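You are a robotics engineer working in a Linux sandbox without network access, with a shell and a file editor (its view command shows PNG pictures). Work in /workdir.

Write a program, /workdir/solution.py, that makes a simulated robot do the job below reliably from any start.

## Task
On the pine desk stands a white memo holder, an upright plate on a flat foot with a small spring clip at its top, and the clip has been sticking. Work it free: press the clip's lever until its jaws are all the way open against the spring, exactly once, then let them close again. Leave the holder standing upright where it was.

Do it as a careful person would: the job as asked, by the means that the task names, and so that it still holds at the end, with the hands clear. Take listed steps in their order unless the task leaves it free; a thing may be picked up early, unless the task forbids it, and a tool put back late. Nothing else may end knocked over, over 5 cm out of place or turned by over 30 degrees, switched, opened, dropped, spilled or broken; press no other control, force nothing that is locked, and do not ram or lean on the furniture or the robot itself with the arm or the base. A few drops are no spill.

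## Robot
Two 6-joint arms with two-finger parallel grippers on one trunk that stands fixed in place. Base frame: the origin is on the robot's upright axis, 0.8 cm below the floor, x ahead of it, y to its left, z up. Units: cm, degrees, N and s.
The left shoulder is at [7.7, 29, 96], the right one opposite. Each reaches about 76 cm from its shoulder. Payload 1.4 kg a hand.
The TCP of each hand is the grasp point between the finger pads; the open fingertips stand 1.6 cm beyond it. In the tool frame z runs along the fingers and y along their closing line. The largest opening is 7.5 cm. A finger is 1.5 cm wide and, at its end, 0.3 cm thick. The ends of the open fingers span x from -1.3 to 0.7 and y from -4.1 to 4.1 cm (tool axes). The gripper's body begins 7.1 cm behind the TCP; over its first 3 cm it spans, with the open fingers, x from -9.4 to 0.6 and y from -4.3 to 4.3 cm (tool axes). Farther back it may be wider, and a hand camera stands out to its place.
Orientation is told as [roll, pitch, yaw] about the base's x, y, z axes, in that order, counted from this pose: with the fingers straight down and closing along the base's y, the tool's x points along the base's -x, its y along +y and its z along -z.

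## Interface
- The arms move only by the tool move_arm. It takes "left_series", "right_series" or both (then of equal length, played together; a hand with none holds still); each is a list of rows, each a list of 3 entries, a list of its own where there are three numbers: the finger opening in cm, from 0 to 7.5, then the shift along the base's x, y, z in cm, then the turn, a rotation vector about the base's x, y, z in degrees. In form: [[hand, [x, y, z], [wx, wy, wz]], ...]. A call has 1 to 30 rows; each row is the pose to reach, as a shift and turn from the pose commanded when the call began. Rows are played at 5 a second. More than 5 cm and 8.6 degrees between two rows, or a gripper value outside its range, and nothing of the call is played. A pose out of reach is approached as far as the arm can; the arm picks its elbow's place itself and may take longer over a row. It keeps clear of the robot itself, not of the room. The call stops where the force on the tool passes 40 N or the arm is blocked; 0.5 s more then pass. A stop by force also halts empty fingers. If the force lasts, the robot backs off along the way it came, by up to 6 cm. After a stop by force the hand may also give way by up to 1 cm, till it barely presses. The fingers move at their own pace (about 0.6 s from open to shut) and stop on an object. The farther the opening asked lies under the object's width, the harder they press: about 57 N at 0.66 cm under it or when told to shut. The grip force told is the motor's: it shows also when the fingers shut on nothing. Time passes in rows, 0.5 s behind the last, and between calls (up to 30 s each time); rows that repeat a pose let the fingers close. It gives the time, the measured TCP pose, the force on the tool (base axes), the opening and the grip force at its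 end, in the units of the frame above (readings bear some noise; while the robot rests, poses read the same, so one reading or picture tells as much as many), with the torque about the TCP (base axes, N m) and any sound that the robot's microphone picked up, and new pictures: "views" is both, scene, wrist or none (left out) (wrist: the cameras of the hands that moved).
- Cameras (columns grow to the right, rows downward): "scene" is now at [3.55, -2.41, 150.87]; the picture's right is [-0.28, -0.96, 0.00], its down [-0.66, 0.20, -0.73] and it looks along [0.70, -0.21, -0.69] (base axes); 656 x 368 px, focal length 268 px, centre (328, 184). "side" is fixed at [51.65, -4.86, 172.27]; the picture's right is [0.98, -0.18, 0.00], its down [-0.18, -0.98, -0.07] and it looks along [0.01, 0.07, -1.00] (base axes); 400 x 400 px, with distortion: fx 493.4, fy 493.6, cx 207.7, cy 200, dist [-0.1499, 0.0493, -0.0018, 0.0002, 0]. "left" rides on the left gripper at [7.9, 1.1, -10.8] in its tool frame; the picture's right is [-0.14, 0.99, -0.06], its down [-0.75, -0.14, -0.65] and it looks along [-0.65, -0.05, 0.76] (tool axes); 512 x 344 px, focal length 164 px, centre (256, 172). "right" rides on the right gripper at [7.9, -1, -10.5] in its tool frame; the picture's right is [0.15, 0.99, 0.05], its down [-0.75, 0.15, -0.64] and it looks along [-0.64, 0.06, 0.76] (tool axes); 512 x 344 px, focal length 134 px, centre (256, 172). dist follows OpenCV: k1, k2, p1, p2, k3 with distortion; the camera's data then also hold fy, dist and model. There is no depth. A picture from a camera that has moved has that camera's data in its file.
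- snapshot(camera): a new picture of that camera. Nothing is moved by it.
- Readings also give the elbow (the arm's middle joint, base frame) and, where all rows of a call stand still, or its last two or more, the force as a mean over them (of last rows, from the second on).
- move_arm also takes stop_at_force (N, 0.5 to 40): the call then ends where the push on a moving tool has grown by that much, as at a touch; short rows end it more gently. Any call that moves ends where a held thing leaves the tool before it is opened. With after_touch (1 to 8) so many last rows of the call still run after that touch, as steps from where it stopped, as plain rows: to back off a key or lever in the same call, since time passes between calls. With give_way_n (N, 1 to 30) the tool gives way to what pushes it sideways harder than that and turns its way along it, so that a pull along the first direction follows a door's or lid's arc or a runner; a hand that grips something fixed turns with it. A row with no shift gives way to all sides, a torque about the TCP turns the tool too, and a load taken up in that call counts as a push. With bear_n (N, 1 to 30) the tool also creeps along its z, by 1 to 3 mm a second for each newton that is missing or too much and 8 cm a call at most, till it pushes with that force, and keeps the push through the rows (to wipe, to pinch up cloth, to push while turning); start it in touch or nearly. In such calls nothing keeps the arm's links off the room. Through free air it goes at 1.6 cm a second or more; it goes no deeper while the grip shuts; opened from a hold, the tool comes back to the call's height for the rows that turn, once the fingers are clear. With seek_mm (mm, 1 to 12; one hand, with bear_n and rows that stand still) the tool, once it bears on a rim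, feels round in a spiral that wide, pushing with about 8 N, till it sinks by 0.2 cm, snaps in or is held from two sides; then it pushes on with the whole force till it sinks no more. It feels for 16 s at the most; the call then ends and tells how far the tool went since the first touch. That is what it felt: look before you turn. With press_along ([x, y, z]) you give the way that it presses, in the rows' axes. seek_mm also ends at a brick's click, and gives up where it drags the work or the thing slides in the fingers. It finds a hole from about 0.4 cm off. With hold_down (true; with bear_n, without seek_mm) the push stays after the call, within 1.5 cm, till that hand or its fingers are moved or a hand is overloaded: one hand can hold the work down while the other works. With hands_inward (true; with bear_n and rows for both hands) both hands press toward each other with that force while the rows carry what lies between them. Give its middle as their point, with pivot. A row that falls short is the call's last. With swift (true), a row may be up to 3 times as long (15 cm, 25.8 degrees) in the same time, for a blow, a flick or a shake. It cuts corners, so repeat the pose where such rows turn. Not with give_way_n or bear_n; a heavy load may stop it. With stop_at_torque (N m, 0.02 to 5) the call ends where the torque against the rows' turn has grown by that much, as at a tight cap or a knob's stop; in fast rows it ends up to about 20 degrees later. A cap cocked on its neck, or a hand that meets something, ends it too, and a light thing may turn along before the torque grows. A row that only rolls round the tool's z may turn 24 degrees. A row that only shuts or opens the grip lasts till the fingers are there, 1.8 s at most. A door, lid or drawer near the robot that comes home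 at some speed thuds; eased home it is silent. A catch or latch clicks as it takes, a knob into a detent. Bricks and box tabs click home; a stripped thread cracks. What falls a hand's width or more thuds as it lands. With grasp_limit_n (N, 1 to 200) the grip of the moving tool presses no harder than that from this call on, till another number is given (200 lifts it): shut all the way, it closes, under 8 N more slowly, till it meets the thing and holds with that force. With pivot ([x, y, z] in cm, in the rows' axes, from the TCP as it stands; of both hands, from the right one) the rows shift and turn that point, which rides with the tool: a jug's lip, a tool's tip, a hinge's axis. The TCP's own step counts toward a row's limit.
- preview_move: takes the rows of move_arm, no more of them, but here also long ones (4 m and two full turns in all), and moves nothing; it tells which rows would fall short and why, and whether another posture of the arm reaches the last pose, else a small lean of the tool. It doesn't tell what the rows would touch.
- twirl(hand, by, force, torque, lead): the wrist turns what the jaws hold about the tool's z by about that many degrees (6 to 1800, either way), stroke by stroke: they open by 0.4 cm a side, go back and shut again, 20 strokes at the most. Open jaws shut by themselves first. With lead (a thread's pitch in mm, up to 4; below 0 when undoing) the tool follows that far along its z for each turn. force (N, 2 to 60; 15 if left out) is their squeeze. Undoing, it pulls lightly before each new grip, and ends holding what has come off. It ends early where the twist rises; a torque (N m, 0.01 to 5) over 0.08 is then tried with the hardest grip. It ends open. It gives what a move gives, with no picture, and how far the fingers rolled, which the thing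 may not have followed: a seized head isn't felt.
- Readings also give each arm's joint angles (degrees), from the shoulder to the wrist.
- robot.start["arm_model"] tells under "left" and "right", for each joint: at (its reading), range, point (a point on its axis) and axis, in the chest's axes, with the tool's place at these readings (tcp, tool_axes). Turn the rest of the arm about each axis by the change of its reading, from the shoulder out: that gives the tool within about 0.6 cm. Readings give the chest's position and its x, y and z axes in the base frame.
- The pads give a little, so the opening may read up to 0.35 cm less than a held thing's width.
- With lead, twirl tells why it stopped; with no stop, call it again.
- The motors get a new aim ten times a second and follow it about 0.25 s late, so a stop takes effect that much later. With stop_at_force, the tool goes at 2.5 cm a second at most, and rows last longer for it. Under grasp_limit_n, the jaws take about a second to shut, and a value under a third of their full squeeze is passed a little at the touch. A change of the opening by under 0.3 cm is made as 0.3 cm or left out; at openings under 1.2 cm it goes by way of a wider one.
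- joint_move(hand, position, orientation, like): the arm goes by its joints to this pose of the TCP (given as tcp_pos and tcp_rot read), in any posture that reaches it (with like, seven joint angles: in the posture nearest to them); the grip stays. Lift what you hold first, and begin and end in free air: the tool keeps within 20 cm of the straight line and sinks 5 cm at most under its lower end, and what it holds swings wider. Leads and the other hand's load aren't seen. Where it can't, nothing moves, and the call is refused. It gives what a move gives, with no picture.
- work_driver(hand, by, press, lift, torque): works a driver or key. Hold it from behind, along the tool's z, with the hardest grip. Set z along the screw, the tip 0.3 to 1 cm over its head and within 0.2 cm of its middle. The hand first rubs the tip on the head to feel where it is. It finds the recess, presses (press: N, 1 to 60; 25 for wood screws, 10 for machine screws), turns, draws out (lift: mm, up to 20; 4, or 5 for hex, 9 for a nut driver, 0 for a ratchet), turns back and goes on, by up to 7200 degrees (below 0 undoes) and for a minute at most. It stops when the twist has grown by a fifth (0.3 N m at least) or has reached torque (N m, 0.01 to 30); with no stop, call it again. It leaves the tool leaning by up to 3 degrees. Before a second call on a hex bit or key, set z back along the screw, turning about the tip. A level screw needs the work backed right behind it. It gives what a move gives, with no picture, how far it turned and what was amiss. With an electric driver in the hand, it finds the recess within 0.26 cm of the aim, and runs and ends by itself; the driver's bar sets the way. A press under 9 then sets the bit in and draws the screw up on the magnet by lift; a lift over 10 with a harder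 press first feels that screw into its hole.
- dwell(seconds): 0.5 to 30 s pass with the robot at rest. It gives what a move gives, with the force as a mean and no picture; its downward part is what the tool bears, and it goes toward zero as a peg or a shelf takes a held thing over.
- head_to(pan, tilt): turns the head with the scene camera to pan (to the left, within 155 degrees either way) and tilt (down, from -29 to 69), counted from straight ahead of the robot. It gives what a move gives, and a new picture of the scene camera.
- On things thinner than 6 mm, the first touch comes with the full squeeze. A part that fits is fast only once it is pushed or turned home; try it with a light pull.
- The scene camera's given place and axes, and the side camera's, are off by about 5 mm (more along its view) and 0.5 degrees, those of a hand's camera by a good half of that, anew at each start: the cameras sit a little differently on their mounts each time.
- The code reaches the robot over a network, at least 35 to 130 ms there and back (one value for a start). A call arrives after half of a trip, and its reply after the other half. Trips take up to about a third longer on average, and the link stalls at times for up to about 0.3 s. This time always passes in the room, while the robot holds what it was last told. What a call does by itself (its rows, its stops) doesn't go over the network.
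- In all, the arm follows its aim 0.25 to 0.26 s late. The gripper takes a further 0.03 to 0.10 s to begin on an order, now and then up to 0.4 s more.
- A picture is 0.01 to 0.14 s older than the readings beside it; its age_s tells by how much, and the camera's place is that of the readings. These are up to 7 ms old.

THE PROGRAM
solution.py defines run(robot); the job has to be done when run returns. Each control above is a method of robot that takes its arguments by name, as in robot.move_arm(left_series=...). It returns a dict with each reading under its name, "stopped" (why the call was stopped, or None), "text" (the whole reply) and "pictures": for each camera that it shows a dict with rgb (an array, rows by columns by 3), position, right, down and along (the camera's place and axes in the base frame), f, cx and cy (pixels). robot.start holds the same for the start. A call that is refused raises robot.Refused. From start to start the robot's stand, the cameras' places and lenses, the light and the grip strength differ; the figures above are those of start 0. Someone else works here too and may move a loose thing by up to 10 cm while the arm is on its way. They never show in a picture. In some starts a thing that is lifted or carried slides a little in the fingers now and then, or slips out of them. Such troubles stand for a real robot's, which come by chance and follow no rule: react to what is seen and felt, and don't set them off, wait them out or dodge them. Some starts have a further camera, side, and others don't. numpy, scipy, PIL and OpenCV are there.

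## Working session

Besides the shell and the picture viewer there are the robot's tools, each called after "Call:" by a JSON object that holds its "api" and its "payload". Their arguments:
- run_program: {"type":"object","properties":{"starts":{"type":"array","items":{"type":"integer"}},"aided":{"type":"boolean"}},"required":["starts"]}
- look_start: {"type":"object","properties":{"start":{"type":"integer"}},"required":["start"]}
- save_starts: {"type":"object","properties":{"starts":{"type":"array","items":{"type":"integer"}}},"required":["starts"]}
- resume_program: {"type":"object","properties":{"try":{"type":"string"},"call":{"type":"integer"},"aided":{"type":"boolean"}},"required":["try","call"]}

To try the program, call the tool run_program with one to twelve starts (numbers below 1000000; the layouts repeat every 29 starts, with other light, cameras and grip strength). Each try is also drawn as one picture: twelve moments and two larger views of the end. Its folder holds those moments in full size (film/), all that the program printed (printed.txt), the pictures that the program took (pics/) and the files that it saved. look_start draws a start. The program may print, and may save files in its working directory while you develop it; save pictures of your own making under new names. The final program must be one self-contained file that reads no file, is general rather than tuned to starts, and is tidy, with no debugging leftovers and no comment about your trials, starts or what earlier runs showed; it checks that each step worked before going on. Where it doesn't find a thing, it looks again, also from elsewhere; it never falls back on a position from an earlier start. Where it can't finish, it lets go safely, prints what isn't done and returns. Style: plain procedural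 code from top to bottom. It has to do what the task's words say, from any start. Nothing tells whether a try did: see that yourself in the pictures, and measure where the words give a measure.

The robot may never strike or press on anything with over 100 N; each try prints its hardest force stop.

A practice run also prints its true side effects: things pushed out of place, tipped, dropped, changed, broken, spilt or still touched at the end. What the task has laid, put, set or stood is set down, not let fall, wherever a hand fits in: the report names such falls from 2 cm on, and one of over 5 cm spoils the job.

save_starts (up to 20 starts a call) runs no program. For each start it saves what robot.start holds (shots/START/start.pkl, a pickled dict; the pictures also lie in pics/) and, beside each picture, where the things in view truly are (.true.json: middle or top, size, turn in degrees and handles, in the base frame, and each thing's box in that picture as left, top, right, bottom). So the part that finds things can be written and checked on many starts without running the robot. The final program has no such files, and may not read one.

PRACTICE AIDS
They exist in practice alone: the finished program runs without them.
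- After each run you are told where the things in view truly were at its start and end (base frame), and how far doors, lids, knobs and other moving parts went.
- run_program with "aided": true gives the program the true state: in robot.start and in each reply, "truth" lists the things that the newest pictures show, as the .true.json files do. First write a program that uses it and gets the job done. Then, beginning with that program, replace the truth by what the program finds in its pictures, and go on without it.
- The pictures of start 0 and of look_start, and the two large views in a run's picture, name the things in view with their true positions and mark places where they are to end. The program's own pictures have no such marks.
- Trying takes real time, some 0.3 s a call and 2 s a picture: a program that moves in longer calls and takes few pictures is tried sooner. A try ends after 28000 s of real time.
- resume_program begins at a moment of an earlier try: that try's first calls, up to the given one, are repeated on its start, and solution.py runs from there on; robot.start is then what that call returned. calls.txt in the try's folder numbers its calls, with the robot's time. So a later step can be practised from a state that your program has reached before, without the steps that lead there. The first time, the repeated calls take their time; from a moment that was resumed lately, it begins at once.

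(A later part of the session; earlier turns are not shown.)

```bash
    hand = rig["holding"]
    if rig["reply"][hand + "_grip_width"] < THINNEST_PLATE:
        rig["held"] = None
        raise RuntimeError("the plate has slipped out of the fingers")
    rig["held"] = see(rig, hand, held_holder(rig), twist=3), tool_pose(rig, hand)


def take_hold(rig, holder, grip, skew):
    """Grips the plate beside the clip; tries less deep if the fingers shut on the clip, and deeper if on nothing."""
    hand = rig["holding"]
    opening = rig["opening"][hand]
    for _ in range(3):
        holder, grip, skew = place_fingers(rig, holder, grip, skew)
        rig["lag"] = rig["aim"][hand] - measured(rig, hand)
        for closing in (2.0, 0.0, 0.0):
            set_opening(rig, hand, closing)
        width = rig["reply"][hand + "_grip_width"]
        if width > THINNEST_PLATE:
            rig["home"], rig["astray"] = rig["home"] or holder, True
            holder, skew = turned(holder, skew, grip_pose(holder, hand, grip)[0]), 0
        if THINNEST_PLATE < width < THICKEST_PLATE:
            rig["held"] = holder, tool_pose(rig, hand)
            check_hold(rig)
            return grip
        TRACE(rig, "width", width)
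        rig["grip trim"][1] += -0.8 if width > THINNEST_PLATE else 1.0
        open_gently(rig, opening)
        holder = see(rig, hand, holder, twist=5)
    raise RuntimeError("the fingers did not shut on the plate")


def mend_hold(rig, hand, holder, grip):
    """Sees with the free hand that the holding finger is well on the plate and clear of the jaw; else grips anew."""
    for _ in range(4):
        error = grip_error(rig["view"], holder, rig["holding"], grip)
        pitch, inset, drop = grip + error
        inset_at_jaw = inset - max(0, drop - JAW_DROP) / np.tan(np.radians(pitch + FINGER_FLARE))
        TRACE(rig, "grip", round(inset, 1), round(drop, 1), round(2.45 - inset_at_jaw, 2))
        if inset > 1.1 and inset_at_jaw < HALF_WIDTH - JAW_HALF_WIDTH - 0.4:
            return holder
        rig["grip trim"] -= 0.8 * error
        expected, rig["held"] = held_holder(rig), None
        open_gently(rig, 2.5)
        grip = take_hold(rig, see(rig, rig["holding"], expected, twist=3), grip, 0)
        holder = see(rig, hand, holder, 1.0, 3)
    raise RuntimeError("the holding finger is not clear of the jaw")


def carrying_pose(rig, target, share=1.0):
    """The pose of the holding hand when it has brought the holder this share of the way to the target."""
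    holder, (position, rot) = held_holder(rig), tool_pose(rig, rig["holding"])
    part = rotation(share * turn_between(holder["axes"], target["axes"]))
    return holder["foot"] + share * (target["foot"] - holder["foot"]) + part @ (position - holder["foot"]), part @ rot


def slide(rig, target, lead):
    """Slides the held holder over the desk, bearing lightly on it; gives by how much the joints fell short."""
    hand, route = rig["holding"], []
    angles, twist = measured(rig, hand), np.linalg.norm(difference(held_holder(rig), target)[3:])
    for share in np.linspace(0, 1, 2 + int(twist / 5))[1:]:
        position, rot = carrying_pose(rig, target, share)
        angles = reach(rig, hand, position, rot, angles)
        route.append(angles + lead + yield_under(rig, hand, angles, position, -BEARING_FORCE * UP))
    move(rig, {hand: route}, step=1.5)
    check_hold(rig)
    return angles - measured(rig, hand)


def set_back(rig):
    """Slides the holder back to where it stood, turned as little from it as the arm's reach allows."""
    hand, lead = rig["holding"], rig["lag"]
    check_hold(rig)
    for skew in range(0, 61, 2):
        target = shifted(turned(rig["home"], SIDE[hand] * skew), [-max(0, skew - 16) / 6, 0, 0])
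        if inverse(rig, hand, *carrying_pose(rig, target), measured(rig, hand), tolerance=0.2) is not None:
            break
    for _ in range(3):
        if within(held_holder(rig), target, 0.6, 4):
            break
        lead = lead + 0.7 * slide(rig, target, lead)


def let_go(rig):
    """Opens the fingers little by little, and sees whether the holder stands where it stood."""
    expected, rig["held"] = rig["held"] and held_holder(rig), None
    open_gently(rig, 7.5)
    if expected:
        holder = see(rig, rig["holding"], expected, twist=3)
        TRACE(rig, "miss", difference(rig["home"], holder).round(1)[[0, 1, 2, 5]])
        rig["astray"] = not within(holder, rig["home"], 2.5, 26)


def draw_off(rig):
    """Draws the open hand off the plate."""
    hand, rig["at plate"] = rig["holding"], False
    (position, rot), route = tool_pose(rig, hand), []
    for back, up in ((4, 2), (8, 7)):
        place = position - back * heading(rot[:, 2]) + up * UP
        for extra in range(0, 31, 3):
            angles = inverse(rig, hand, place, turn(UP, SIDE[hand] * extra) @ rot, measured(rig, hand), tolerance=0.5)
            if angles is not None:
                route.append(angles)
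                break
    move(rig, {hand: route + [READY]}, step=2.5)


# ------------------------------------------------------------------------------------------------------------ pressing

def bring_finger(rig, hand, slant):
    """Brings the shut fingers of the free hand in front of the lever."""
    held = held_holder(rig)
    holder = standing(on_holder(held, MIDDLE), yaw_of(held), held["scale"])
    position, rot = press_pose(holder, hand, slant, -7)
    high = reach(rig, hand, position + 5 * UP - 3 * rot[:, 2], rot)
    study_fingers(rig, hand)
    rig["way back"] = [{hand: READY}, {hand: high}]
    move(rig, {hand: [high]})
    study_fingers(rig, hand)
    set_opening(rig, hand, 0.0)
    move(rig, {hand: [reach(rig, hand, position + UP, rot)]})
    rig["way back"].append({hand: rig["aim"][hand]})
    holder = see(rig, hand, holder, 2.2, 5)
    while slant > 5 and inverse(rig, hand, *press_pose(holder, hand, slant, 1.2), measured(rig, hand)) is None:
        slant -= 2
    TRACE(rig, "finger", rig["finger offset"][hand].round(1), slant)
    go_to(rig, hand, *press_pose(holder, hand, slant, -3.0), tolerance=0.6)
    return see(rig, hand, holder), slant


def tip_on_lever(rig, hand, holder):
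    """How far the fingertip is beside and above the point to be pressed, and how far it has turned the lever."""
    position, rot = tool_pose(rig, hand)
    aside, deeper, above = from_holder(holder, position + rot @ PRESSING_CORNER) - PRESS_POINT
    arm = (PRESS_POINT - PIVOT)[2]
    return aside, above, LEAN + np.degrees(np.arctan2(deeper - arm * np.tan(np.radians(LEAN)), arm + above))


def press(rig, hand, holder, slant, trim):
    """Pushes the lever harder and harder while the other hand pushes back, until the lever yields no more.

    Ends early if the fingertip is off its point, and then gives the way by which it is off.
    """
    holding = rig["holding"]
    rest, anchor, held = rig["aim"][holding], measured(rig, holding), held_holder(rig)
    touching = reach(rig, hand, *press_pose(shifted(holder, trim), hand, slant, 0.0))
    through = reach(rig, hand, *press_pose(shifted(holder, trim), hand, slant, 1.0))
    lead = slack(rig, hand, through - measured(rig, hand))
    move(rig, {hand: [measured(rig, hand) + lead]}, rest=0)
    push, resist, opened = press_line(holder), -heading(held["axes"][:, 1]), []
    for force in PRESS_FORCES:
        angles = touching + min(force / 10, 1) * (through - touching)
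        aims = {holding: rest + yield_under(rig, holding, anchor, on_holder(held, PRESS_POINT), force * resist),
                hand: angles + lead + yield_under(rig, hand, angles, on_holder(holder, PRESS_POINT), force * push)}
        if force > 10:
            rig["pressed"] = True
            if not hands_fit(rig, aims):
                TRACE(rig, "guard", force)
                break
        move(rig, {name: [aim] for name, aim in aims.items()}, step=0.35, rest=3)
        holder = see(rig, hand, holder)
        aside, above, angle = tip_on_lever(rig, hand, holder)
        TRACE(rig, force, (aside, above, angle))
        opened.append(angle)
        travel = angle - opened[0]
        badly_placed = force < 5 and (abs(above) > 0.38 or abs(aside) > 0.9)
        slipped_off = not -1.3 < above < 0.9 or abs(aside) > 2.4 or travel > 48
        if badly_placed or slipped_off:
            return holder["axes"] @ [aside, 0, above]
        rig["pressed"] |= travel > 18
        rig["wide open"] |= len(opened) > 2 and travel > 15 and angle - opened[-3] < 3
        if rig["wide open"] and force >= 19:
            break
    return np.zeros(3)


def step_back(rig):
    """Takes the pressing hand one step back the way it came; off the lever, both hands ease slowly together."""
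    aims = rig["way back"].pop()
    move(rig, {hand: [aim] for hand, aim in aims.items()}, step=0.4 if len(aims) == 2 else 3.0)


def work_lever(rig, hand, holder, slant):
    """Presses the lever once and lets it go; a touch that lands badly is taken back before the jaws have opened."""
    trim = np.zeros(3)
    for _ in range(6):
        go_to(rig, hand, *press_pose(holder, hand, slant, -1.4))
        holder = see(rig, hand, holder)
        rig["way back"].append(dict(rig["aim"]))
        go_to(rig, hand, *press_pose(holder, hand, slant, -0.6))
        trim = trim - 0.5 * press(rig, hand, see(rig, hand, holder), slant, trim)
        step_back(rig)
        holder = see(rig, hand, holder, 1.0, 3)
        if rig["pressed"]:
            TRACE(rig, "shut", jaw_angle(rig["view"], holder))
            rig["shut again"] = jaw_angle(rig["view"], holder) < 9
            return
    raise RuntimeError("the fingertip did not stay on the lever")


# ------------------------------------------------------------------------------------------------------------- the job

def make_rig(robot):
    rig = {
        "robot": robot,
        "reply": robot.start,
        "model": robot.start["arm_model"],
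        "chest": np.array(robot.start["chest position"]),
        "opening": {hand: 7.5 for hand in SIDE},
        "sag": {hand: np.zeros(6) for hand in SIDE},
        "finger shots": {hand: [] for hand in SIDE},
        "finger offset": {},
        "holding": None,    # the hand that is to hold the plate
        "at plate": False,  # that hand has to be drawn off the plate before it goes elsewhere
        "held": None,       # the holder and the pose of that hand, as last seen in its grip
        "home": None,       # the holder as it stood when it was first gripped
        "astray": False,    # it has been gripped and not yet seen back there
        "way back": [],     # the joint aims by which the pressing hand came
        "pressed": False,
        "wide open": False,
        "shut again": False,
    }
    rig["aim"] = {hand: measured(rig, hand) for hand in SIDE}
    return rig


def hold_and_press(rig, holder):
    holder = approach(rig, holder)
    holding, grip, skew = choose_grip(rig, holder, [rig["holding"]])
    grip = take_hold(rig, holder, grip, skew)
    if not rig["pressed"]:
        place, slant = work_place(rig, grip)
        TRACE(rig, "plan", holding, grip[0], skew, difference(rig["home"], place).round()[[0, 5]], slant)
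        slide(rig, place, rig["lag"])
        holder, slant = bring_finger(rig, OTHER[holding], slant)
        holder = mend_hold(rig, OTHER[holding], holder, grip)
        work_lever(rig, OTHER[holding], holder, slant)


def attempt(step, rig, *arguments):
    try:
        return step(rig, *arguments)
    except (RuntimeError, rig["robot"].Refused) as trouble:
        print("Trouble:", trouble)
        return None


def run(robot):
    rig = make_rig(robot)
    holder = attempt(survey, rig)
    for _ in range(5):
        if holder is None or rig["pressed"] and not rig["astray"]:
            break
        attempt(hold_and_press, rig, holder)
        while rig["way back"]:
            attempt(step_back, rig)
        if rig["held"]:
            attempt(set_back, rig)
        if rig["at plate"]:
            attempt(let_go, rig)
            attempt(draw_off, rig)
        holder = attempt(survey, rig)
    checks = {"the lever was not pressed": rig["pressed"],
              "the jaws were not seen all the way open": rig["wide open"],
              "the jaws were not seen shut again": rig["shut again"],
              "the holder was not seen standing where it stood": holder and not rig["astray"]}
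    missing = [text for text, passed in checks.items() if not passed]
    print("Not done: " + "; ".join(missing) if missing else "Done.")
E
awk 'length>120{print FILENAME": "FNR}' master.py; python -m pyflakes master.py 2>&1 | grep -v TRACE | head
python - <<'E'
d=open('devlog.py').read()
d=d.replace("        print(' '.join(OUT),","        DK=[e['holder'] for e in LOG if e['tag']=='desk']; OUT.append(str(difference(DK[0],DK[-1]).round(1)[[0,1,5]]))\n        print(' '.join(OUT),")
open('devlog.py','w').write(d)
v=open('vt.py').read()
v=v.replace("exec(open('core.py').read()+open('plan.py').read()+open('vision.py').read())","exec(open('master.py').read()); placed=on_holder"); open('vt.py','w').write(v)
E
cat master.py devlog.py > ../solution.py; python mock.py 5 41 24 54; OMP_NUM_THREADS=1 python replay.py '024_start6*' && python sc2.py | cut -c1-20 && python - <<'E'
from vt import *
S=pickle.load(open('desk.pkl','rb')); e=np.array([h['scale']/k for n,kind,pic,k,m,h in S]); print(len(e),e.mean(),e.std(),e.min(),e.max())
E
```

```text
python3.13: No module named pyflakes
Not done: the jaws were not seen shut again
[off [-0. -0. -0.]] [plan left 25.0 0 [ -2. -70.] 30] [finger [-0.  0.  0.] 30] [grip 2.5 3.4 0.92] 1:-0.0/4.7/0.0/x0.0 3:-0.0/14.4/0.1 5:-0.0/23.6/0.1 7:-0.0/31.4/0.1 10:-0.0/41.1/0.2 13:-0.0/43.2/0.3 16:-0.0/45.0/0.4 19:-0.0/46.2/0.5/x0.5 [shut 30] [miss [-0.1  0.1 -0.2 -0.1]] [0. 0. 0.] min share 0.9
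145
024_start60 10 left 0.88 0.96 0.7 3.1
024_start60 73 left 0.78 0.97 0.2 3.8
024_start64 10 left 0.82 0.88 0.3 2.6
024_start64 14 left 0.73 0.93 0.4 4.4
024_start64 73 left 0.82 0.96 0.2 2.6
024_start65 10 left 0.97 0.95 0.1 3.1
024_start67 28 right 0.32 0.85 9.9 12.1
024_start68 10 left 0.71 0.94 0.4 4.8
024_start69 76 left 0.68 0.77 0.6 4.5
82 {0: 0.941, 1: 1.0
82 1.0021345499600618 0.011211293970906954 0.9740481717234022 1.0287343643053293Traceback (most recent call last):
  File "/workdir/dev/mock.py", line 34, in <module>
    G['grip_error']=(lambda f:lambda *a:0*f(*a))(G['grip_error']); G['JOINT_FRICTION']=G['JOINT_FRICTION']*0; G['run'](m); print('ok',n,m.n,'calls',m.rows,'rows')
                                                                                                              ~~~~~~~~^^^
  File "<string>", line 1016, in run
KeyError: 'shots'
```

```bash
cd /workdir/dev && cat devlog.py && cat master.py
```

```text
import pickle
LOG=[]; OUT=[]
def _thing(r,name):
    for t in r.get('truth',[]) or []:
        if t['name']==name: return t
class _Spy:
    def __init__(s,robot): s._r=robot; s.start=robot.start; s.Refused=robot.Refused; s.snap={}; s.n=0
    def __getattr__(s,name):
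        f=getattr(s._r,name)
        def g(**kw):
            r=f(**kw); s.n+=1
            if name in('snapshot','head_to'): s.snap=r
            if name=='move_arm':
                if 'heard' in r['text'].lower(): OUT.append('<'+r['text'].split('heard:')[-1].strip()[:20]+'>')
                LOG.append(dict(tag='move',n=s.n,aim=dict(_RIG[0]['aim']),last={k:v for k,v in r.items() if k not in('pictures','truth')}))
            return r
        return g
_RIG=[None]
_make=make_rig
def make_rig(robot): _RIG[0]=_make(robot); return _RIG[0]
def _entry(tag,**kw):
    rig=_RIG[0]; s=rig['robot'].snap
    LOG.append(dict(tag=tag,n=rig['robot'].n,pictures=s.get('pictures'),truth=s.get('truth'),last={k:v for k,v in rig['reply'].items() if k!='pictures'},aim=dict(rig['aim']),**kw))
_near=find_near
def find_near(view,expected,shift,twist):
    share,h=_near(view,expected,shift,twist); _entry('near',share=share,holder=h,expected=expected,prior=(shift,twist))
    LOG[-1]['pictures']={c:dict(p,position=view['position'],given=p['position']) for c,p in LOG[-1]['pictures'].items()}; return share,h
_desk=find_on_desk
def find_on_desk(p):
    m,h=_desk(p); _entry('desk',share=m,holder=h); return m,h
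def TRACE(rig,*a):
    LOG.append(dict(tag='trace',a=a,n=rig['robot'].n))
    if isinstance(a[0],str): OUT.append('['+' '.join(map(str,a))+']')
    else:
        j=_thing(rig['robot'].snap,'memo holder jaw'); OUT.append(f"{a[0]}:{j['now'] if j else None}/{a[1][2]:.1f}/{a[1][1]:.1f}"+(f"/x{a[1][0]:.1f}" if a[0] in (1,19) else ''))
_run=run
def run(robot):
    try: _run(_Spy(robot))
    finally:
        DK=[e['holder'] for e in LOG if e['tag']=='desk']; OUT.append(str(difference(DK[0],DK[-1]).round(1)[[0,1,5]]))
        print(' '.join(OUT),'min share',round(min([e['share'] for e in LOG if e['tag']=='near'] or [0]),2)); LOG.append(dict(tag='shots',shots=_RIG[0]['shots'])); pickle.dump(LOG,open('log.pkl','wb'))
"""Works the memo holder's clip free: opens its jaws all the way, once, and lets them close.

The holder is too light to stand against the clip's spring. So one hand grips the plate beside the clip and turns it
toward the other hand, which presses the lever with its shut fingertips. Then the holder is slid back and let go.

Units are cm, degrees and N. A `holder` is a dict of its foot's place, its axes and its scale; its x runs along the
plate and its y from the lever's side to the back. The `rig` is a dict of the robot and all that is known so far.
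Each arm's readings are somewhat off, so each hand goes by what its own camera shows.
"""
import itertools

import cv2
import numpy as np
from scipy.optimize import minimize
from scipy.spatial.transform import Rotation

UP = np.array([0.0, 0.0, 1.0])
SIDE = {"left": 1, "right": -1}
OTHER = {"left": "right", "right": "left"}

# The arms.
JOINTS = [0, 1, 3, 4, 5, 6]                                          # the readings that belong to moving joints
JOINT_STIFFNESS = np.array([140.0, 140.0, 140.0, 17.5, 17.5, 17.5])  # N cm per degree
JOINT_FRICTION = np.array([0.2, 0.75, 0.35, 0.2, 0.27, 0.2])         # how far a moving joint trails its aim
LEAST_ELBOW_BEND = 16.0
LEAST_WRIST_BEND = 11.0
READY = np.array([0.0, -18, 122, 32, 76, -14])                       # joint angles that leave the desk in view
REACH_RESERVE = np.array([3.5, 0.0, -3.0])                           # kept in hand for the error of the readings
WRIST_ROOM = 20.0                                                    # the robot keeps its wrists about this far apart

# The hands, in the tool frame.
TOOL_DOWN = np.diag([-1.0, 1.0, -1.0])
GRIPPING_CORNER = np.array([-0.85, 0.0, 1.6])
PRESSING_CORNER = np.array([0.35, 0.0, 1.6])
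FINGER_FLARE = 38.0                                                  # of the edge behind the gripping corner
WRIST = np.array([-4.4, 0.0, -16.6])

# The holder at scale 1, in its own frame.
HALF_WIDTH = 4.25
LEAN = 8.0
MIDDLE = np.array([0.0, 0.0, 7.0])
PIVOT = np.array([0.0, -0.87, 13.63])
JAW_HALF_WIDTH = 1.8
JAW_DROP = 1.5
PRESS_POINT = PIVOT + [0.0, -0.48, 2.0]
DESK_HEIGHT = 75.2                                                   # only for first looks; the hands see the rest

# Holding and pressing. A grip is the hand's pitch, its inset from the plate's edge and its drop under the pivot.
GRIPS = np.array([(25, 2.5, 3.4), (20, 2.5, 3.2), (15, 2.5, 2.9), (10, 2.0, 1.9), (5, 1.7, 1.2)])
THINNEST_PLATE = 0.1
THICKEST_PLATE = 0.55
BEARING_FORCE = 2.5
PRESS_DIP = 10.0
PRESS_FORCES = (1, 3, 5, 7, 10, 13, 16, 19, 22, 25, 28)

# Seeing.
BOX_EDGES = [(a, (a + 1) % 3, (a + 2) % 3, s, t) for a in range(3) for s in (-1, 1) for t in (-1, 1)]
BOX_CORNERS = np.array(list(itertools.product((-1, 1), repeat=3)))
DIRECTIONS = 16
GLARE = 1.008                                                        # a white thing looks this much larger from afar


# ------------------------------------------------------------------------------------------------------------ geometry

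def unit(vector):
    return np.asarray(vector, float) / np.linalg.norm(vector)


def grid(*values):
    return np.array(list(itertools.product(*values)))


def turn(axis, degrees):
    return cv2.Rodrigues(unit(axis) * np.radians(degrees))[0]


def rotation(vector):
    return Rotation.from_rotvec(vector, degrees=True).as_matrix()


def turn_between(start, end):
    return Rotation.from_matrix(end @ start.T).as_rotvec(degrees=True)


def axes_from(z, y):
    z = unit(z)
    y = unit(y - z * (y @ z))
    return np.column_stack([np.cross(y, z), y, z])


def heading(direction, pitch=0.0):
    """The direction made level, and then pitched down."""
    return unit(direction * [1, 1, 0]) * np.cos(np.radians(pitch)) - UP * np.sin(np.radians(pitch))


# ------------------------------------------------------------------------------------------------------------ the arms

def forward(rig, hand, angles):
    """The tool's place and axes at these joint angles, and the joints' points and axes."""
    model = rig["model"][hand]
    rot, shift, points, axes = np.eye(3), rig["chest"], [], []
    for angle, j in zip(angles, JOINTS):
        point, axis = np.array(model["point"][j]), unit(model["axis"][j])
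        points.append(rot @ point + shift)
        axes.append(rot @ axis)
        rot = rot @ turn(axis, angle - model["at"][j])
        shift = points[-1] - rot @ point
    return rot @ model["tcp"] + shift, rot @ np.array(model["tool_axes"]).T, np.array(points), np.array(axes)


def inverse(rig, hand, position, rot, guess=None, tolerance=0.02):
    """The joint angles for a pose of the tool, or None if it is out of reach."""
    low, high = np.array(rig["model"][hand]["range"])[JOINTS].T + [[3.0], [-3.0]]
    low[[2, 4]] = LEAST_ELBOW_BEND, LEAST_WRIST_BEND
    angles = np.array([15.0, 30, 90, -20, 90, 0] if guess is None else guess)
    for _ in range(40):
        p, r, points, axes = forward(rig, hand, angles)
        error = np.r_[position - p, 0.3 * turn_between(r, rot)]
        if np.linalg.norm(error) < 0.02:
            break
        jacobian = np.vstack([np.radians(np.cross(axes, p - points)).T, 0.3 * axes.T])
        step = np.linalg.solve(jacobian.T @ jacobian + 1e-4 * np.eye(6), jacobian.T @ error)
        moved = np.clip(angles + step / max(1.0, np.abs(step).max() / 20), low, high)
        if np.abs(moved - angles).max() < 0.005:
            break
        angles = moved
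    return angles if np.linalg.norm(error) < tolerance else None


def measured(rig, hand):
    return np.array(rig["reply"][hand + "_joint angles"])[JOINTS]


def tool_pose(rig, hand):
    rot = Rotation.from_euler("xyz", rig["reply"][hand + "_tcp_rot"], degrees=True).as_matrix()
    return np.array(rig["reply"][hand + "_tcp_pos"]), rot @ TOOL_DOWN


def reach(rig, hand, position, rot, guess=None):
    """The joint angles that come nearest to a pose which the hand has to take."""
    for first in (measured(rig, hand) if guess is None else guess, None):
        angles = inverse(rig, hand, position, rot, first, tolerance=1.0)
        if angles is not None:
            return angles
    raise RuntimeError(f"a pose of the {hand} hand is out of reach")


def rows_to(rig, hand, aims):
    """The rows of move_arm that lead from the hand's present aim through these joint aims."""
    position, rot = forward(rig, hand, rig["aim"][hand])[:2]
    poses = [forward(rig, hand, angles)[:2] for angles in aims]
    return [[rig["opening"][hand], (p - position).tolist(), turn_between(rot, r).tolist()] for p, r in poses]


def move(rig, routes, step=3.0, rest=2):
    """Leads each hand through its list of joint aims, in rows of at most `step` cm, and rests for some rows."""
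    paths = {hand: [rig["aim"][hand]] for hand in routes}
    for goals in zip(*routes.values()):
        spans = [0.5]
        for hand, goal in zip(routes, goals):
            poses = [forward(rig, hand, angles)[:2] for angles in np.linspace(paths[hand][-1], goal, 7)]
            spans += [6 * max(np.linalg.norm(b[0] - a[0]), np.linalg.norm(turn_between(a[1], b[1])) / 2) / step
                      for a, b in zip(poses, poses[1:])]
        for hand, goal in zip(routes, goals):
            paths[hand] += list(np.linspace(paths[hand][-1], goal, int(np.ceil(max(spans))) + 1)[1:])
    paths = {hand: path[1:] + path[-1:] * rest for hand, path in paths.items()}
    for first in range(0, max(map(len, paths.values())), 30):
        pieces = {hand: path[first:first + 30] for hand, path in paths.items()}
        rig["reply"] = rig["robot"].move_arm(**{hand + "_series": rows_to(rig, hand, pieces[hand]) for hand in routes})
        stopped = rig["reply"]["stopped"]
        rig["aim"].update({hand: measured(rig, hand) if stopped else pieces[hand][-1] for hand in routes})
        if stopped:
            raise RuntimeError(f"a move was stopped: {stopped}")


def set_opening(rig, hand, opening):
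    rig["opening"][hand] = opening
    move(rig, {hand: [rig["aim"][hand]]}, rest=3)


def slack(rig, hand, change):
    """How far each joint's aim has to lead for the joint to make this change against its friction."""
    lag, way = rig["aim"][hand] - measured(rig, hand), np.sign(change)
    sag = rig["sag"][hand] = np.clip(rig["sag"][hand], lag - JOINT_FRICTION - 0.4, lag + JOINT_FRICTION + 0.4)
    taut = way * (lag - sag) > 0.5 * JOINT_FRICTION
    return np.where(taut | (np.abs(change) < 0.1), lag, sag + way * JOINT_FRICTION)


def go_to(rig, hand, position, rot, tolerance=0.25):
    """A short and exact move: takes up the joints' slack first, and goes on until the readings agree."""
    goal = reach(rig, hand, position, rot)
    for _ in range(3):
        lead = slack(rig, hand, goal - measured(rig, hand))
        move(rig, {hand: [measured(rig, hand) + lead, goal + lead]}, step=1.2)
        if np.linalg.norm(tool_pose(rig, hand)[0] - forward(rig, hand, goal)[0]) < tolerance:
            break


def yield_under(rig, hand, angles, point, force):
    """How far beyond its place each joint must aim for the hand to exert a force at a point."""
    _, _, points, axes = forward(rig, hand, angles)
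    return (np.cross(axes, point - points) @ force) / JOINT_STIFFNESS


def hands_fit(rig, aims):
    """Whether the robot lets its two hands aim this close to each other."""
    series = {hand + "_series": rows_to(rig, hand, np.linspace(rig["aim"][hand], aims[hand], 4)[1:]) for hand in aims}
    return "other arm" not in rig["robot"].preview_move(**series)["text"]


def hand_shapes(rig, hand):
    """The corners of the two fingers and of the gripper's body, in the base frame."""
    position, rot = tool_pose(rig, hand)
    gap = rig["reply"][hand + "_grip_width"] / 2
    profile = ((0.4, 1.7, 0.35), (-0.9, 1.7, 0.35), (1.0, -3.5, 2.2), (1.0, -6.5, 2.6), (-6.5, -6.5, 2.6))
    finger = np.array([[x, gap + y, z] for x, z, thickness in profile for y in (0, thickness)])
    body = grid((-9.4, 1.0), (-4.6, 4.6), (-6.5, -12.0))
    return [position + shape @ rot.T for shape in (finger, finger * [1, -1, 1], body)]


# ---------------------------------------------------------------------------------------------------------- the holder

def white_parts():
    """The foot and the plate, each as its middle, its axes and its half sizes in the holder's frame."""
    return [(np.array([0.0, 0.0, 0.15]), np.eye(3), np.array([HALF_WIDTH, 2.51, 0.15])),
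            (np.array([0.0, -1.02, 7.19]), turn([1, 0, 0], -LEAN), np.array([HALF_WIDTH, 0.18, 6.96]))]


def lever_part(opened=0.0):
    axes = turn([1, 0, 0], LEAN - opened)
    return PIVOT + 0.55 * axes[:, 2], axes, np.array([JAW_HALF_WIDTH, 0.06, JAW_DROP + 0.55])


def standing(foot, yaw, scale):
    return {"foot": np.array([foot[0], foot[1], DESK_HEIGHT]), "axes": turn(UP, yaw), "scale": scale}


def yaw_of(holder):
    return np.degrees(np.arctan2(holder["axes"][1, 0], holder["axes"][0, 0]))


def on_holder(holder, points):
    """Points of the holder's frame in the base frame."""
    return holder["foot"] + holder["scale"] * points @ holder["axes"].T


def from_holder(holder, points):
    """Points of the base frame in the holder's frame."""
    return (points - holder["foot"]) @ holder["axes"] / holder["scale"]


def shifted(holder, shift):
    return dict(holder, foot=holder["foot"] + shift)


def turned(holder, degrees, centre=None):
    centre = holder["foot"] if centre is None else centre
    rot = turn(UP, degrees)
    return dict(holder, foot=centre + rot @ (holder["foot"] - centre), axes=rot @ holder["axes"])


def varied(holder, change):
    """The holder shifted and turned about its middle by six numbers."""
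    rot, middle = rotation(change[3:]), on_holder(holder, MIDDLE)
    return dict(holder, foot=middle + rot @ (holder["foot"] - middle) + change[:3], axes=rot @ holder["axes"])


def difference(start, end):
    """The six numbers by which one pose of the holder is varied into another."""
    return np.r_[on_holder(end, MIDDLE) - on_holder(start, MIDDLE), turn_between(start["axes"], end["axes"])]


def within(holder, target, distance, degrees):
    miss = difference(holder, target)
    return np.linalg.norm(miss[:3]) < distance and np.linalg.norm(miss[3:]) < degrees


def grip_pose(holder, hand, grip, skew=0.0):
    """The pose of the tool on this hand's edge of the plate, askew to the plate by so many degrees."""
    pitch, inset, drop = grip
    along = SIDE[hand] * holder["axes"][:, 0]
    _, behind, rising = (holder["axes"] @ turn([1, 0, 0], -LEAN)).T
    corner = on_holder(holder, PIVOT) + holder["scale"] * (0.76 * behind + (inset - HALF_WIDTH) * along) - drop * rising
    rot = axes_from(along * np.cos(np.radians(pitch)) - rising * np.sin(np.radians(pitch)), SIDE[hand] * behind)
    return corner - rot @ GRIPPING_CORNER, turn(UP, skew) @ rot
< truncated lines 330-694 >
..., other, slant, 1.0), pressing, tolerance=np.inf)
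                cost += 30 * max(0, WRIST_ROOM - wrist_gap(rig, place, {hand: holding, other: pressing}))
                if cost < least_cost:
                    least_cost, best = cost, (place, slant)
                break
    if best is None:
        raise RuntimeError("the lever is out of reach")
    return best


# ------------------------------------------------------------------------------------------------------------- holding

def approach(rig, holder):
    """Chooses the hand that will hold the plate, and brings it up to the plate's edge, looking as it goes."""
    rig["grip trim"] = np.zeros(3)
    hand = rig["holding"] = choose_grip(rig, holder, [rig["holding"]] if rig["home"] else SIDE)[0]
    study_fingers(rig, hand)
    move(rig, {hand: [look_pose(rig, holder, hand)]})
    study_fingers(rig, hand)
    TRACE(rig, "off", rig["finger offset"][hand].round(1))
    holder = see(rig, hand, holder, 2.2, 5)
    _, grip, skew = choose_grip(rig, holder, [hand])
    route = [standoff(rig, holder, hand, grip, skew, back, up) for back, up in ((8, 7), (6, 2))]
    rig["at plate"] = True
    move(rig, {hand: route})
    return see(rig, hand, holder, 1.2, 3)


def place_fingers(rig, holder, grip, skew):
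    """Steers the open fingers onto the plate's edge by sight."""
    hand, trim = rig["holding"], rig["grip trim"]
    for tolerance in (0.4, 0.4, 0.4, 0.7):
        if inverse(rig, hand, *grip_pose(holder, hand, grip + trim, skew), tolerance=0.2) is None:
            _, grip, skew = choose_grip(rig, holder, [hand])
        go_to(rig, hand, *grip_pose(holder, hand, grip + trim, skew))
        holder = see(rig, hand, holder, 0.8)
        if np.linalg.norm(grip_pose(holder, hand, grip + trim)[0] - tool_pose(rig, hand)[0]) < tolerance:
            return holder, grip, skew
    raise RuntimeError("the fingers did not get to the plate's edge")


def open_gently(rig, width):
    for opening in (1.5, 2.5, 4.0, 7.5):
        if rig["opening"][rig["holding"]] < opening <= width:
            set_opening(rig, rig["holding"], opening)


def held_holder(rig):
    """Where the holder is now, going by the hand that holds it."""
    holder, (before, rot_before) = rig["held"]
    now, rot_now = tool_pose(rig, rig["holding"])
    rot = rot_now @ rot_before.T
    return dict(holder, foot=now + rot @ (holder["foot"] - before), axes=rot @ holder["axes"])


def check_hold(rig):
    """Feels that the plate is between the fingers, and sees how it sits there."""
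    hand = rig["holding"]
    if rig["reply"][hand + "_grip_width"] < THINNEST_PLATE:
        rig["held"] = None
        raise RuntimeError("the plate has slipped out of the fingers")
    rig["held"] = see(rig, hand, held_holder(rig), twist=3), tool_pose(rig, hand)


def take_hold(rig, holder, grip, skew):
    """Grips the plate beside the clip; tries less deep if the fingers shut on the clip, and deeper if on nothing."""
    hand = rig["holding"]
    opening = rig["opening"][hand]
    for _ in range(3):
        holder, grip, skew = place_fingers(rig, holder, grip, skew)
        rig["lag"] = rig["aim"][hand] - measured(rig, hand)
        for closing in (2.0, 0.0, 0.0):
            set_opening(rig, hand, closing)
        width = rig["reply"][hand + "_grip_width"]
        if width > THINNEST_PLATE:
            rig["home"], rig["astray"] = rig["home"] or holder, True
            holder, skew = turned(holder, skew, grip_pose(holder, hand, grip)[0]), 0
        if THINNEST_PLATE < width < THICKEST_PLATE:
            rig["held"] = holder, tool_pose(rig, hand)
            check_hold(rig)
            return grip
        TRACE(rig, "width", width)
        rig["grip trim"][1] += -0.8 if width > THINNEST_PLATE else 1.0
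        open_gently(rig, opening)
        holder = see(rig, hand, holder, twist=5)
    raise RuntimeError("the fingers did not shut on the plate")


def mend_hold(rig, hand, holder, grip):
    """Sees with the free hand that the holding finger is well on the plate and clear of the jaw; else grips anew."""
    for _ in range(4):
        error = grip_error(rig["view"], holder, rig["holding"], grip)
        pitch, inset, drop = grip + error
        inset_at_jaw = inset - max(0, drop - JAW_DROP) / np.tan(np.radians(pitch + FINGER_FLARE))
        TRACE(rig, "grip", round(inset, 1), round(drop, 1), round(2.45 - inset_at_jaw, 2))
        if inset > 1.1 and inset_at_jaw < HALF_WIDTH - JAW_HALF_WIDTH - 0.4:
            return holder
        rig["grip trim"] -= 0.8 * error
        expected, rig["held"] = held_holder(rig), None
        open_gently(rig, 2.5)
        grip = take_hold(rig, see(rig, rig["holding"], expected, twist=3), grip, 0)
        holder = see(rig, hand, holder, 1.0, 3)
    raise RuntimeError("the holding finger is not clear of the jaw")


def carrying_pose(rig, target, share=1.0):
    """The pose of the holding hand when it has brought the holder this share of the way to the target."""
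    holder, (position, rot) = held_holder(rig), tool_pose(rig, rig["holding"])
    part = rotation(share * turn_between(holder["axes"], target["axes"]))
    return holder["foot"] + share * (target["foot"] - holder["foot"]) + part @ (position - holder["foot"]), part @ rot


def slide(rig, target, lead):
    """Slides the held holder over the desk, bearing lightly on it; gives by how much the joints fell short."""
    hand, route = rig["holding"], []
    angles, twist = measured(rig, hand), np.linalg.norm(difference(held_holder(rig), target)[3:])
    for share in np.linspace(0, 1, 2 + int(twist / 5))[1:]:
        position, rot = carrying_pose(rig, target, share)
        angles = reach(rig, hand, position, rot, angles)
        route.append(angles + lead + yield_under(rig, hand, angles, position, -BEARING_FORCE * UP))
    move(rig, {hand: route}, step=1.5)
    check_hold(rig)
    return angles - measured(rig, hand)


def set_back(rig):
    """Slides the holder back to where it stood, turned as little from it as the arm's reach allows."""
    hand, lead = rig["holding"], rig["lag"]
    check_hold(rig)
    for skew in range(0, 61, 2):
        target = shifted(turned(rig["home"], SIDE[hand] * skew), [-max(0, skew - 16) / 6, 0, 0])
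        if inverse(rig, hand, *carrying_pose(rig, target), measured(rig, hand), tolerance=0.2) is not None:
            break
    for _ in range(3):
        if within(held_holder(rig), target, 0.6, 4):
            break
        lead = lead + 0.7 * slide(rig, target, lead)


def let_go(rig):
    """Opens the fingers little by little, and sees whether the holder stands where it stood."""
    expected, rig["held"] = rig["held"] and held_holder(rig), None
    open_gently(rig, 7.5)
    if expected:
        holder = see(rig, rig["holding"], expected, twist=3)
        TRACE(rig, "miss", difference(rig["home"], holder).round(1)[[0, 1, 2, 5]])
        rig["astray"] = not within(holder, rig["home"], 2.5, 26)


def draw_off(rig):
    """Draws the open hand off the plate."""
    hand, rig["at plate"] = rig["holding"], False
    (position, rot), route = tool_pose(rig, hand), []
    for back, up in ((4, 2), (8, 7)):
        place = position - back * heading(rot[:, 2]) + up * UP
        for extra in range(0, 31, 3):
            angles = inverse(rig, hand, place, turn(UP, SIDE[hand] * extra) @ rot, measured(rig, hand), tolerance=0.5)
            if angles is not None:
                route.append(angles)
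                break
    move(rig, {hand: route + [READY]}, step=2.5)


# ------------------------------------------------------------------------------------------------------------ pressing

def bring_finger(rig, hand, slant):
    """Brings the shut fingers of the free hand in front of the lever."""
    held = held_holder(rig)
    holder = standing(on_holder(held, MIDDLE), yaw_of(held), held["scale"])
    position, rot = press_pose(holder, hand, slant, -7)
    high = reach(rig, hand, position + 5 * UP - 3 * rot[:, 2], rot)
    study_fingers(rig, hand)
    rig["way back"] = [{hand: READY}, {hand: high}]
    move(rig, {hand: [high]})
    study_fingers(rig, hand)
    set_opening(rig, hand, 0.0)
    move(rig, {hand: [reach(rig, hand, position + UP, rot)]})
    rig["way back"].append({hand: rig["aim"][hand]})
    holder = see(rig, hand, holder, 2.2, 5)
    while slant > 5 and inverse(rig, hand, *press_pose(holder, hand, slant, 1.2), measured(rig, hand)) is None:
        slant -= 2
    TRACE(rig, "finger", rig["finger offset"][hand].round(1), slant)
    go_to(rig, hand, *press_pose(holder, hand, slant, -3.0), tolerance=0.6)
    return see(rig, hand, holder), slant


def tip_on_lever(rig, hand, holder):
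    """How far the fingertip is beside and above the point to be pressed, and how far it has turned the lever."""
    position, rot = tool_pose(rig, hand)
    aside, deeper, above = from_holder(holder, position + rot @ PRESSING_CORNER) - PRESS_POINT
    arm = (PRESS_POINT - PIVOT)[2]
    return aside, above, LEAN + np.degrees(np.arctan2(deeper - arm * np.tan(np.radians(LEAN)), arm + above))


def press(rig, hand, holder, slant, trim):
    """Pushes the lever harder and harder while the other hand pushes back, until the lever yields no more.

    Ends early if the fingertip is off its point, and then gives the way by which it is off.
    """
    holding = rig["holding"]
    rest, anchor, held = rig["aim"][holding], measured(rig, holding), held_holder(rig)
    touching = reach(rig, hand, *press_pose(shifted(holder, trim), hand, slant, 0.0))
    through = reach(rig, hand, *press_pose(shifted(holder, trim), hand, slant, 1.0))
    lead = slack(rig, hand, through - measured(rig, hand))
    move(rig, {hand: [measured(rig, hand) + lead]}, rest=0)
    push, resist, opened = press_line(holder), -heading(held["axes"][:, 1]), []
    for force in PRESS_FORCES:
        angles = touching + min(force / 10, 1) * (through - touching)
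        aims = {holding: rest + yield_under(rig, holding, anchor, on_holder(held, PRESS_POINT), force * resist),
                hand: angles + lead + yield_under(rig, hand, angles, on_holder(holder, PRESS_POINT), force * push)}
        if force > 10:
            rig["pressed"] = True
            if not hands_fit(rig, aims):
                TRACE(rig, "guard", force)
                break
        move(rig, {name: [aim] for name, aim in aims.items()}, step=0.35, rest=3)
        holder = see(rig, hand, holder)
        aside, above, angle = tip_on_lever(rig, hand, holder)
        TRACE(rig, force, (aside, above, angle))
        opened.append(angle)
        travel = angle - opened[0]
        badly_placed = force < 5 and (abs(above) > 0.38 or abs(aside) > 0.9)
        slipped_off = not -1.3 < above < 0.9 or abs(aside) > 2.4 or travel > 48
        if badly_placed or slipped_off:
            return holder["axes"] @ [aside, 0, above]
        rig["pressed"] |= travel > 18
        rig["wide open"] |= len(opened) > 2 and travel > 15 and angle - opened[-3] < 3
        if rig["wide open"] and force >= 19:
            break
    return np.zeros(3)


def step_back(rig):
    """Takes the pressing hand one step back the way it came; off the lever, both hands ease slowly together."""
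    aims = rig["way back"].pop()
    move(rig, {hand: [aim] for hand, aim in aims.items()}, step=0.4 if len(aims) == 2 else 3.0)


def work_lever(rig, hand, holder, slant):
    """Presses the lever once and lets it go; a touch that lands badly is taken back before the jaws have opened."""
    trim = np.zeros(3)
    for _ in range(6):
        go_to(rig, hand, *press_pose(holder, hand, slant, -1.4))
        holder = see(rig, hand, holder)
        rig["way back"].append(dict(rig["aim"]))
        go_to(rig, hand, *press_pose(holder, hand, slant, -0.6))
        trim = trim - 0.5 * press(rig, hand, see(rig, hand, holder), slant, trim)
        step_back(rig)
        holder = see(rig, hand, holder, 1.0, 3)
        if rig["pressed"]:
            TRACE(rig, "shut", jaw_angle(rig["view"], holder))
            rig["shut again"] = jaw_angle(rig["view"], holder) < 9
            return
    raise RuntimeError("the fingertip did not stay on the lever")


# ------------------------------------------------------------------------------------------------------------- the job

def make_rig(robot):
    rig = {
        "robot": robot,
        "reply": robot.start,
        "model": robot.start["arm_model"],
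        "chest": np.array(robot.start["chest position"]),
        "opening": {hand: 7.5 for hand in SIDE},
        "sag": {hand: np.zeros(6) for hand in SIDE},
        "finger shots": {hand: [] for hand in SIDE},
        "finger offset": {},
        "holding": None,    # the hand that is to hold the plate
        "at plate": False,  # that hand has to be drawn off the plate before it goes elsewhere
        "held": None,       # the holder and the pose of that hand, as last seen in its grip
        "home": None,       # the holder as it stood when it was first gripped
        "astray": False,    # it has been gripped and not yet seen back there
        "way back": [],     # the joint aims by which the pressing hand came
        "pressed": False,
        "wide open": False,
        "shut again": False,
    }
    rig["aim"] = {hand: measured(rig, hand) for hand in SIDE}
    return rig


def hold_and_press(rig, holder):
    holder = approach(rig, holder)
    holding, grip, skew = choose_grip(rig, holder, [rig["holding"]])
    grip = take_hold(rig, holder, grip, skew)
    if not rig["pressed"]:
        place, slant = work_place(rig, grip)
        TRACE(rig, "plan", holding, grip[0], skew, difference(rig["home"], place).round()[[0, 5]], slant)
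        slide(rig, place, rig["lag"])
        holder, slant = bring_finger(rig, OTHER[holding], slant)
        holder = mend_hold(rig, OTHER[holding], holder, grip)
        work_lever(rig, OTHER[holding], holder, slant)


def attempt(step, rig, *arguments):
    try:
        return step(rig, *arguments)
    except (RuntimeError, rig["robot"].Refused) as trouble:
        print("Trouble:", trouble)
        return None


def run(robot):
    rig = make_rig(robot)
    holder = attempt(survey, rig)
    for _ in range(5):
        if holder is None or rig["pressed"] and not rig["astray"]:
            break
        attempt(hold_and_press, rig, holder)
        while rig["way back"]:
            attempt(step_back, rig)
        if rig["held"]:
            attempt(set_back, rig)
        if rig["at plate"]:
            attempt(let_go, rig)
            attempt(draw_off, rig)
        holder = attempt(survey, rig)
    checks = {"the lever was not pressed": rig["pressed"],
              "the jaws were not seen all the way open": rig["wide open"],
              "the jaws were not seen shut again": rig["shut again"],
              "the holder was not seen standing where it stood": holder and not rig["astray"]}
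    missing = [text for text, passed in checks.items() if not passed]
    print("Not done: " + "; ".join(missing) if missing else "Done.")
```

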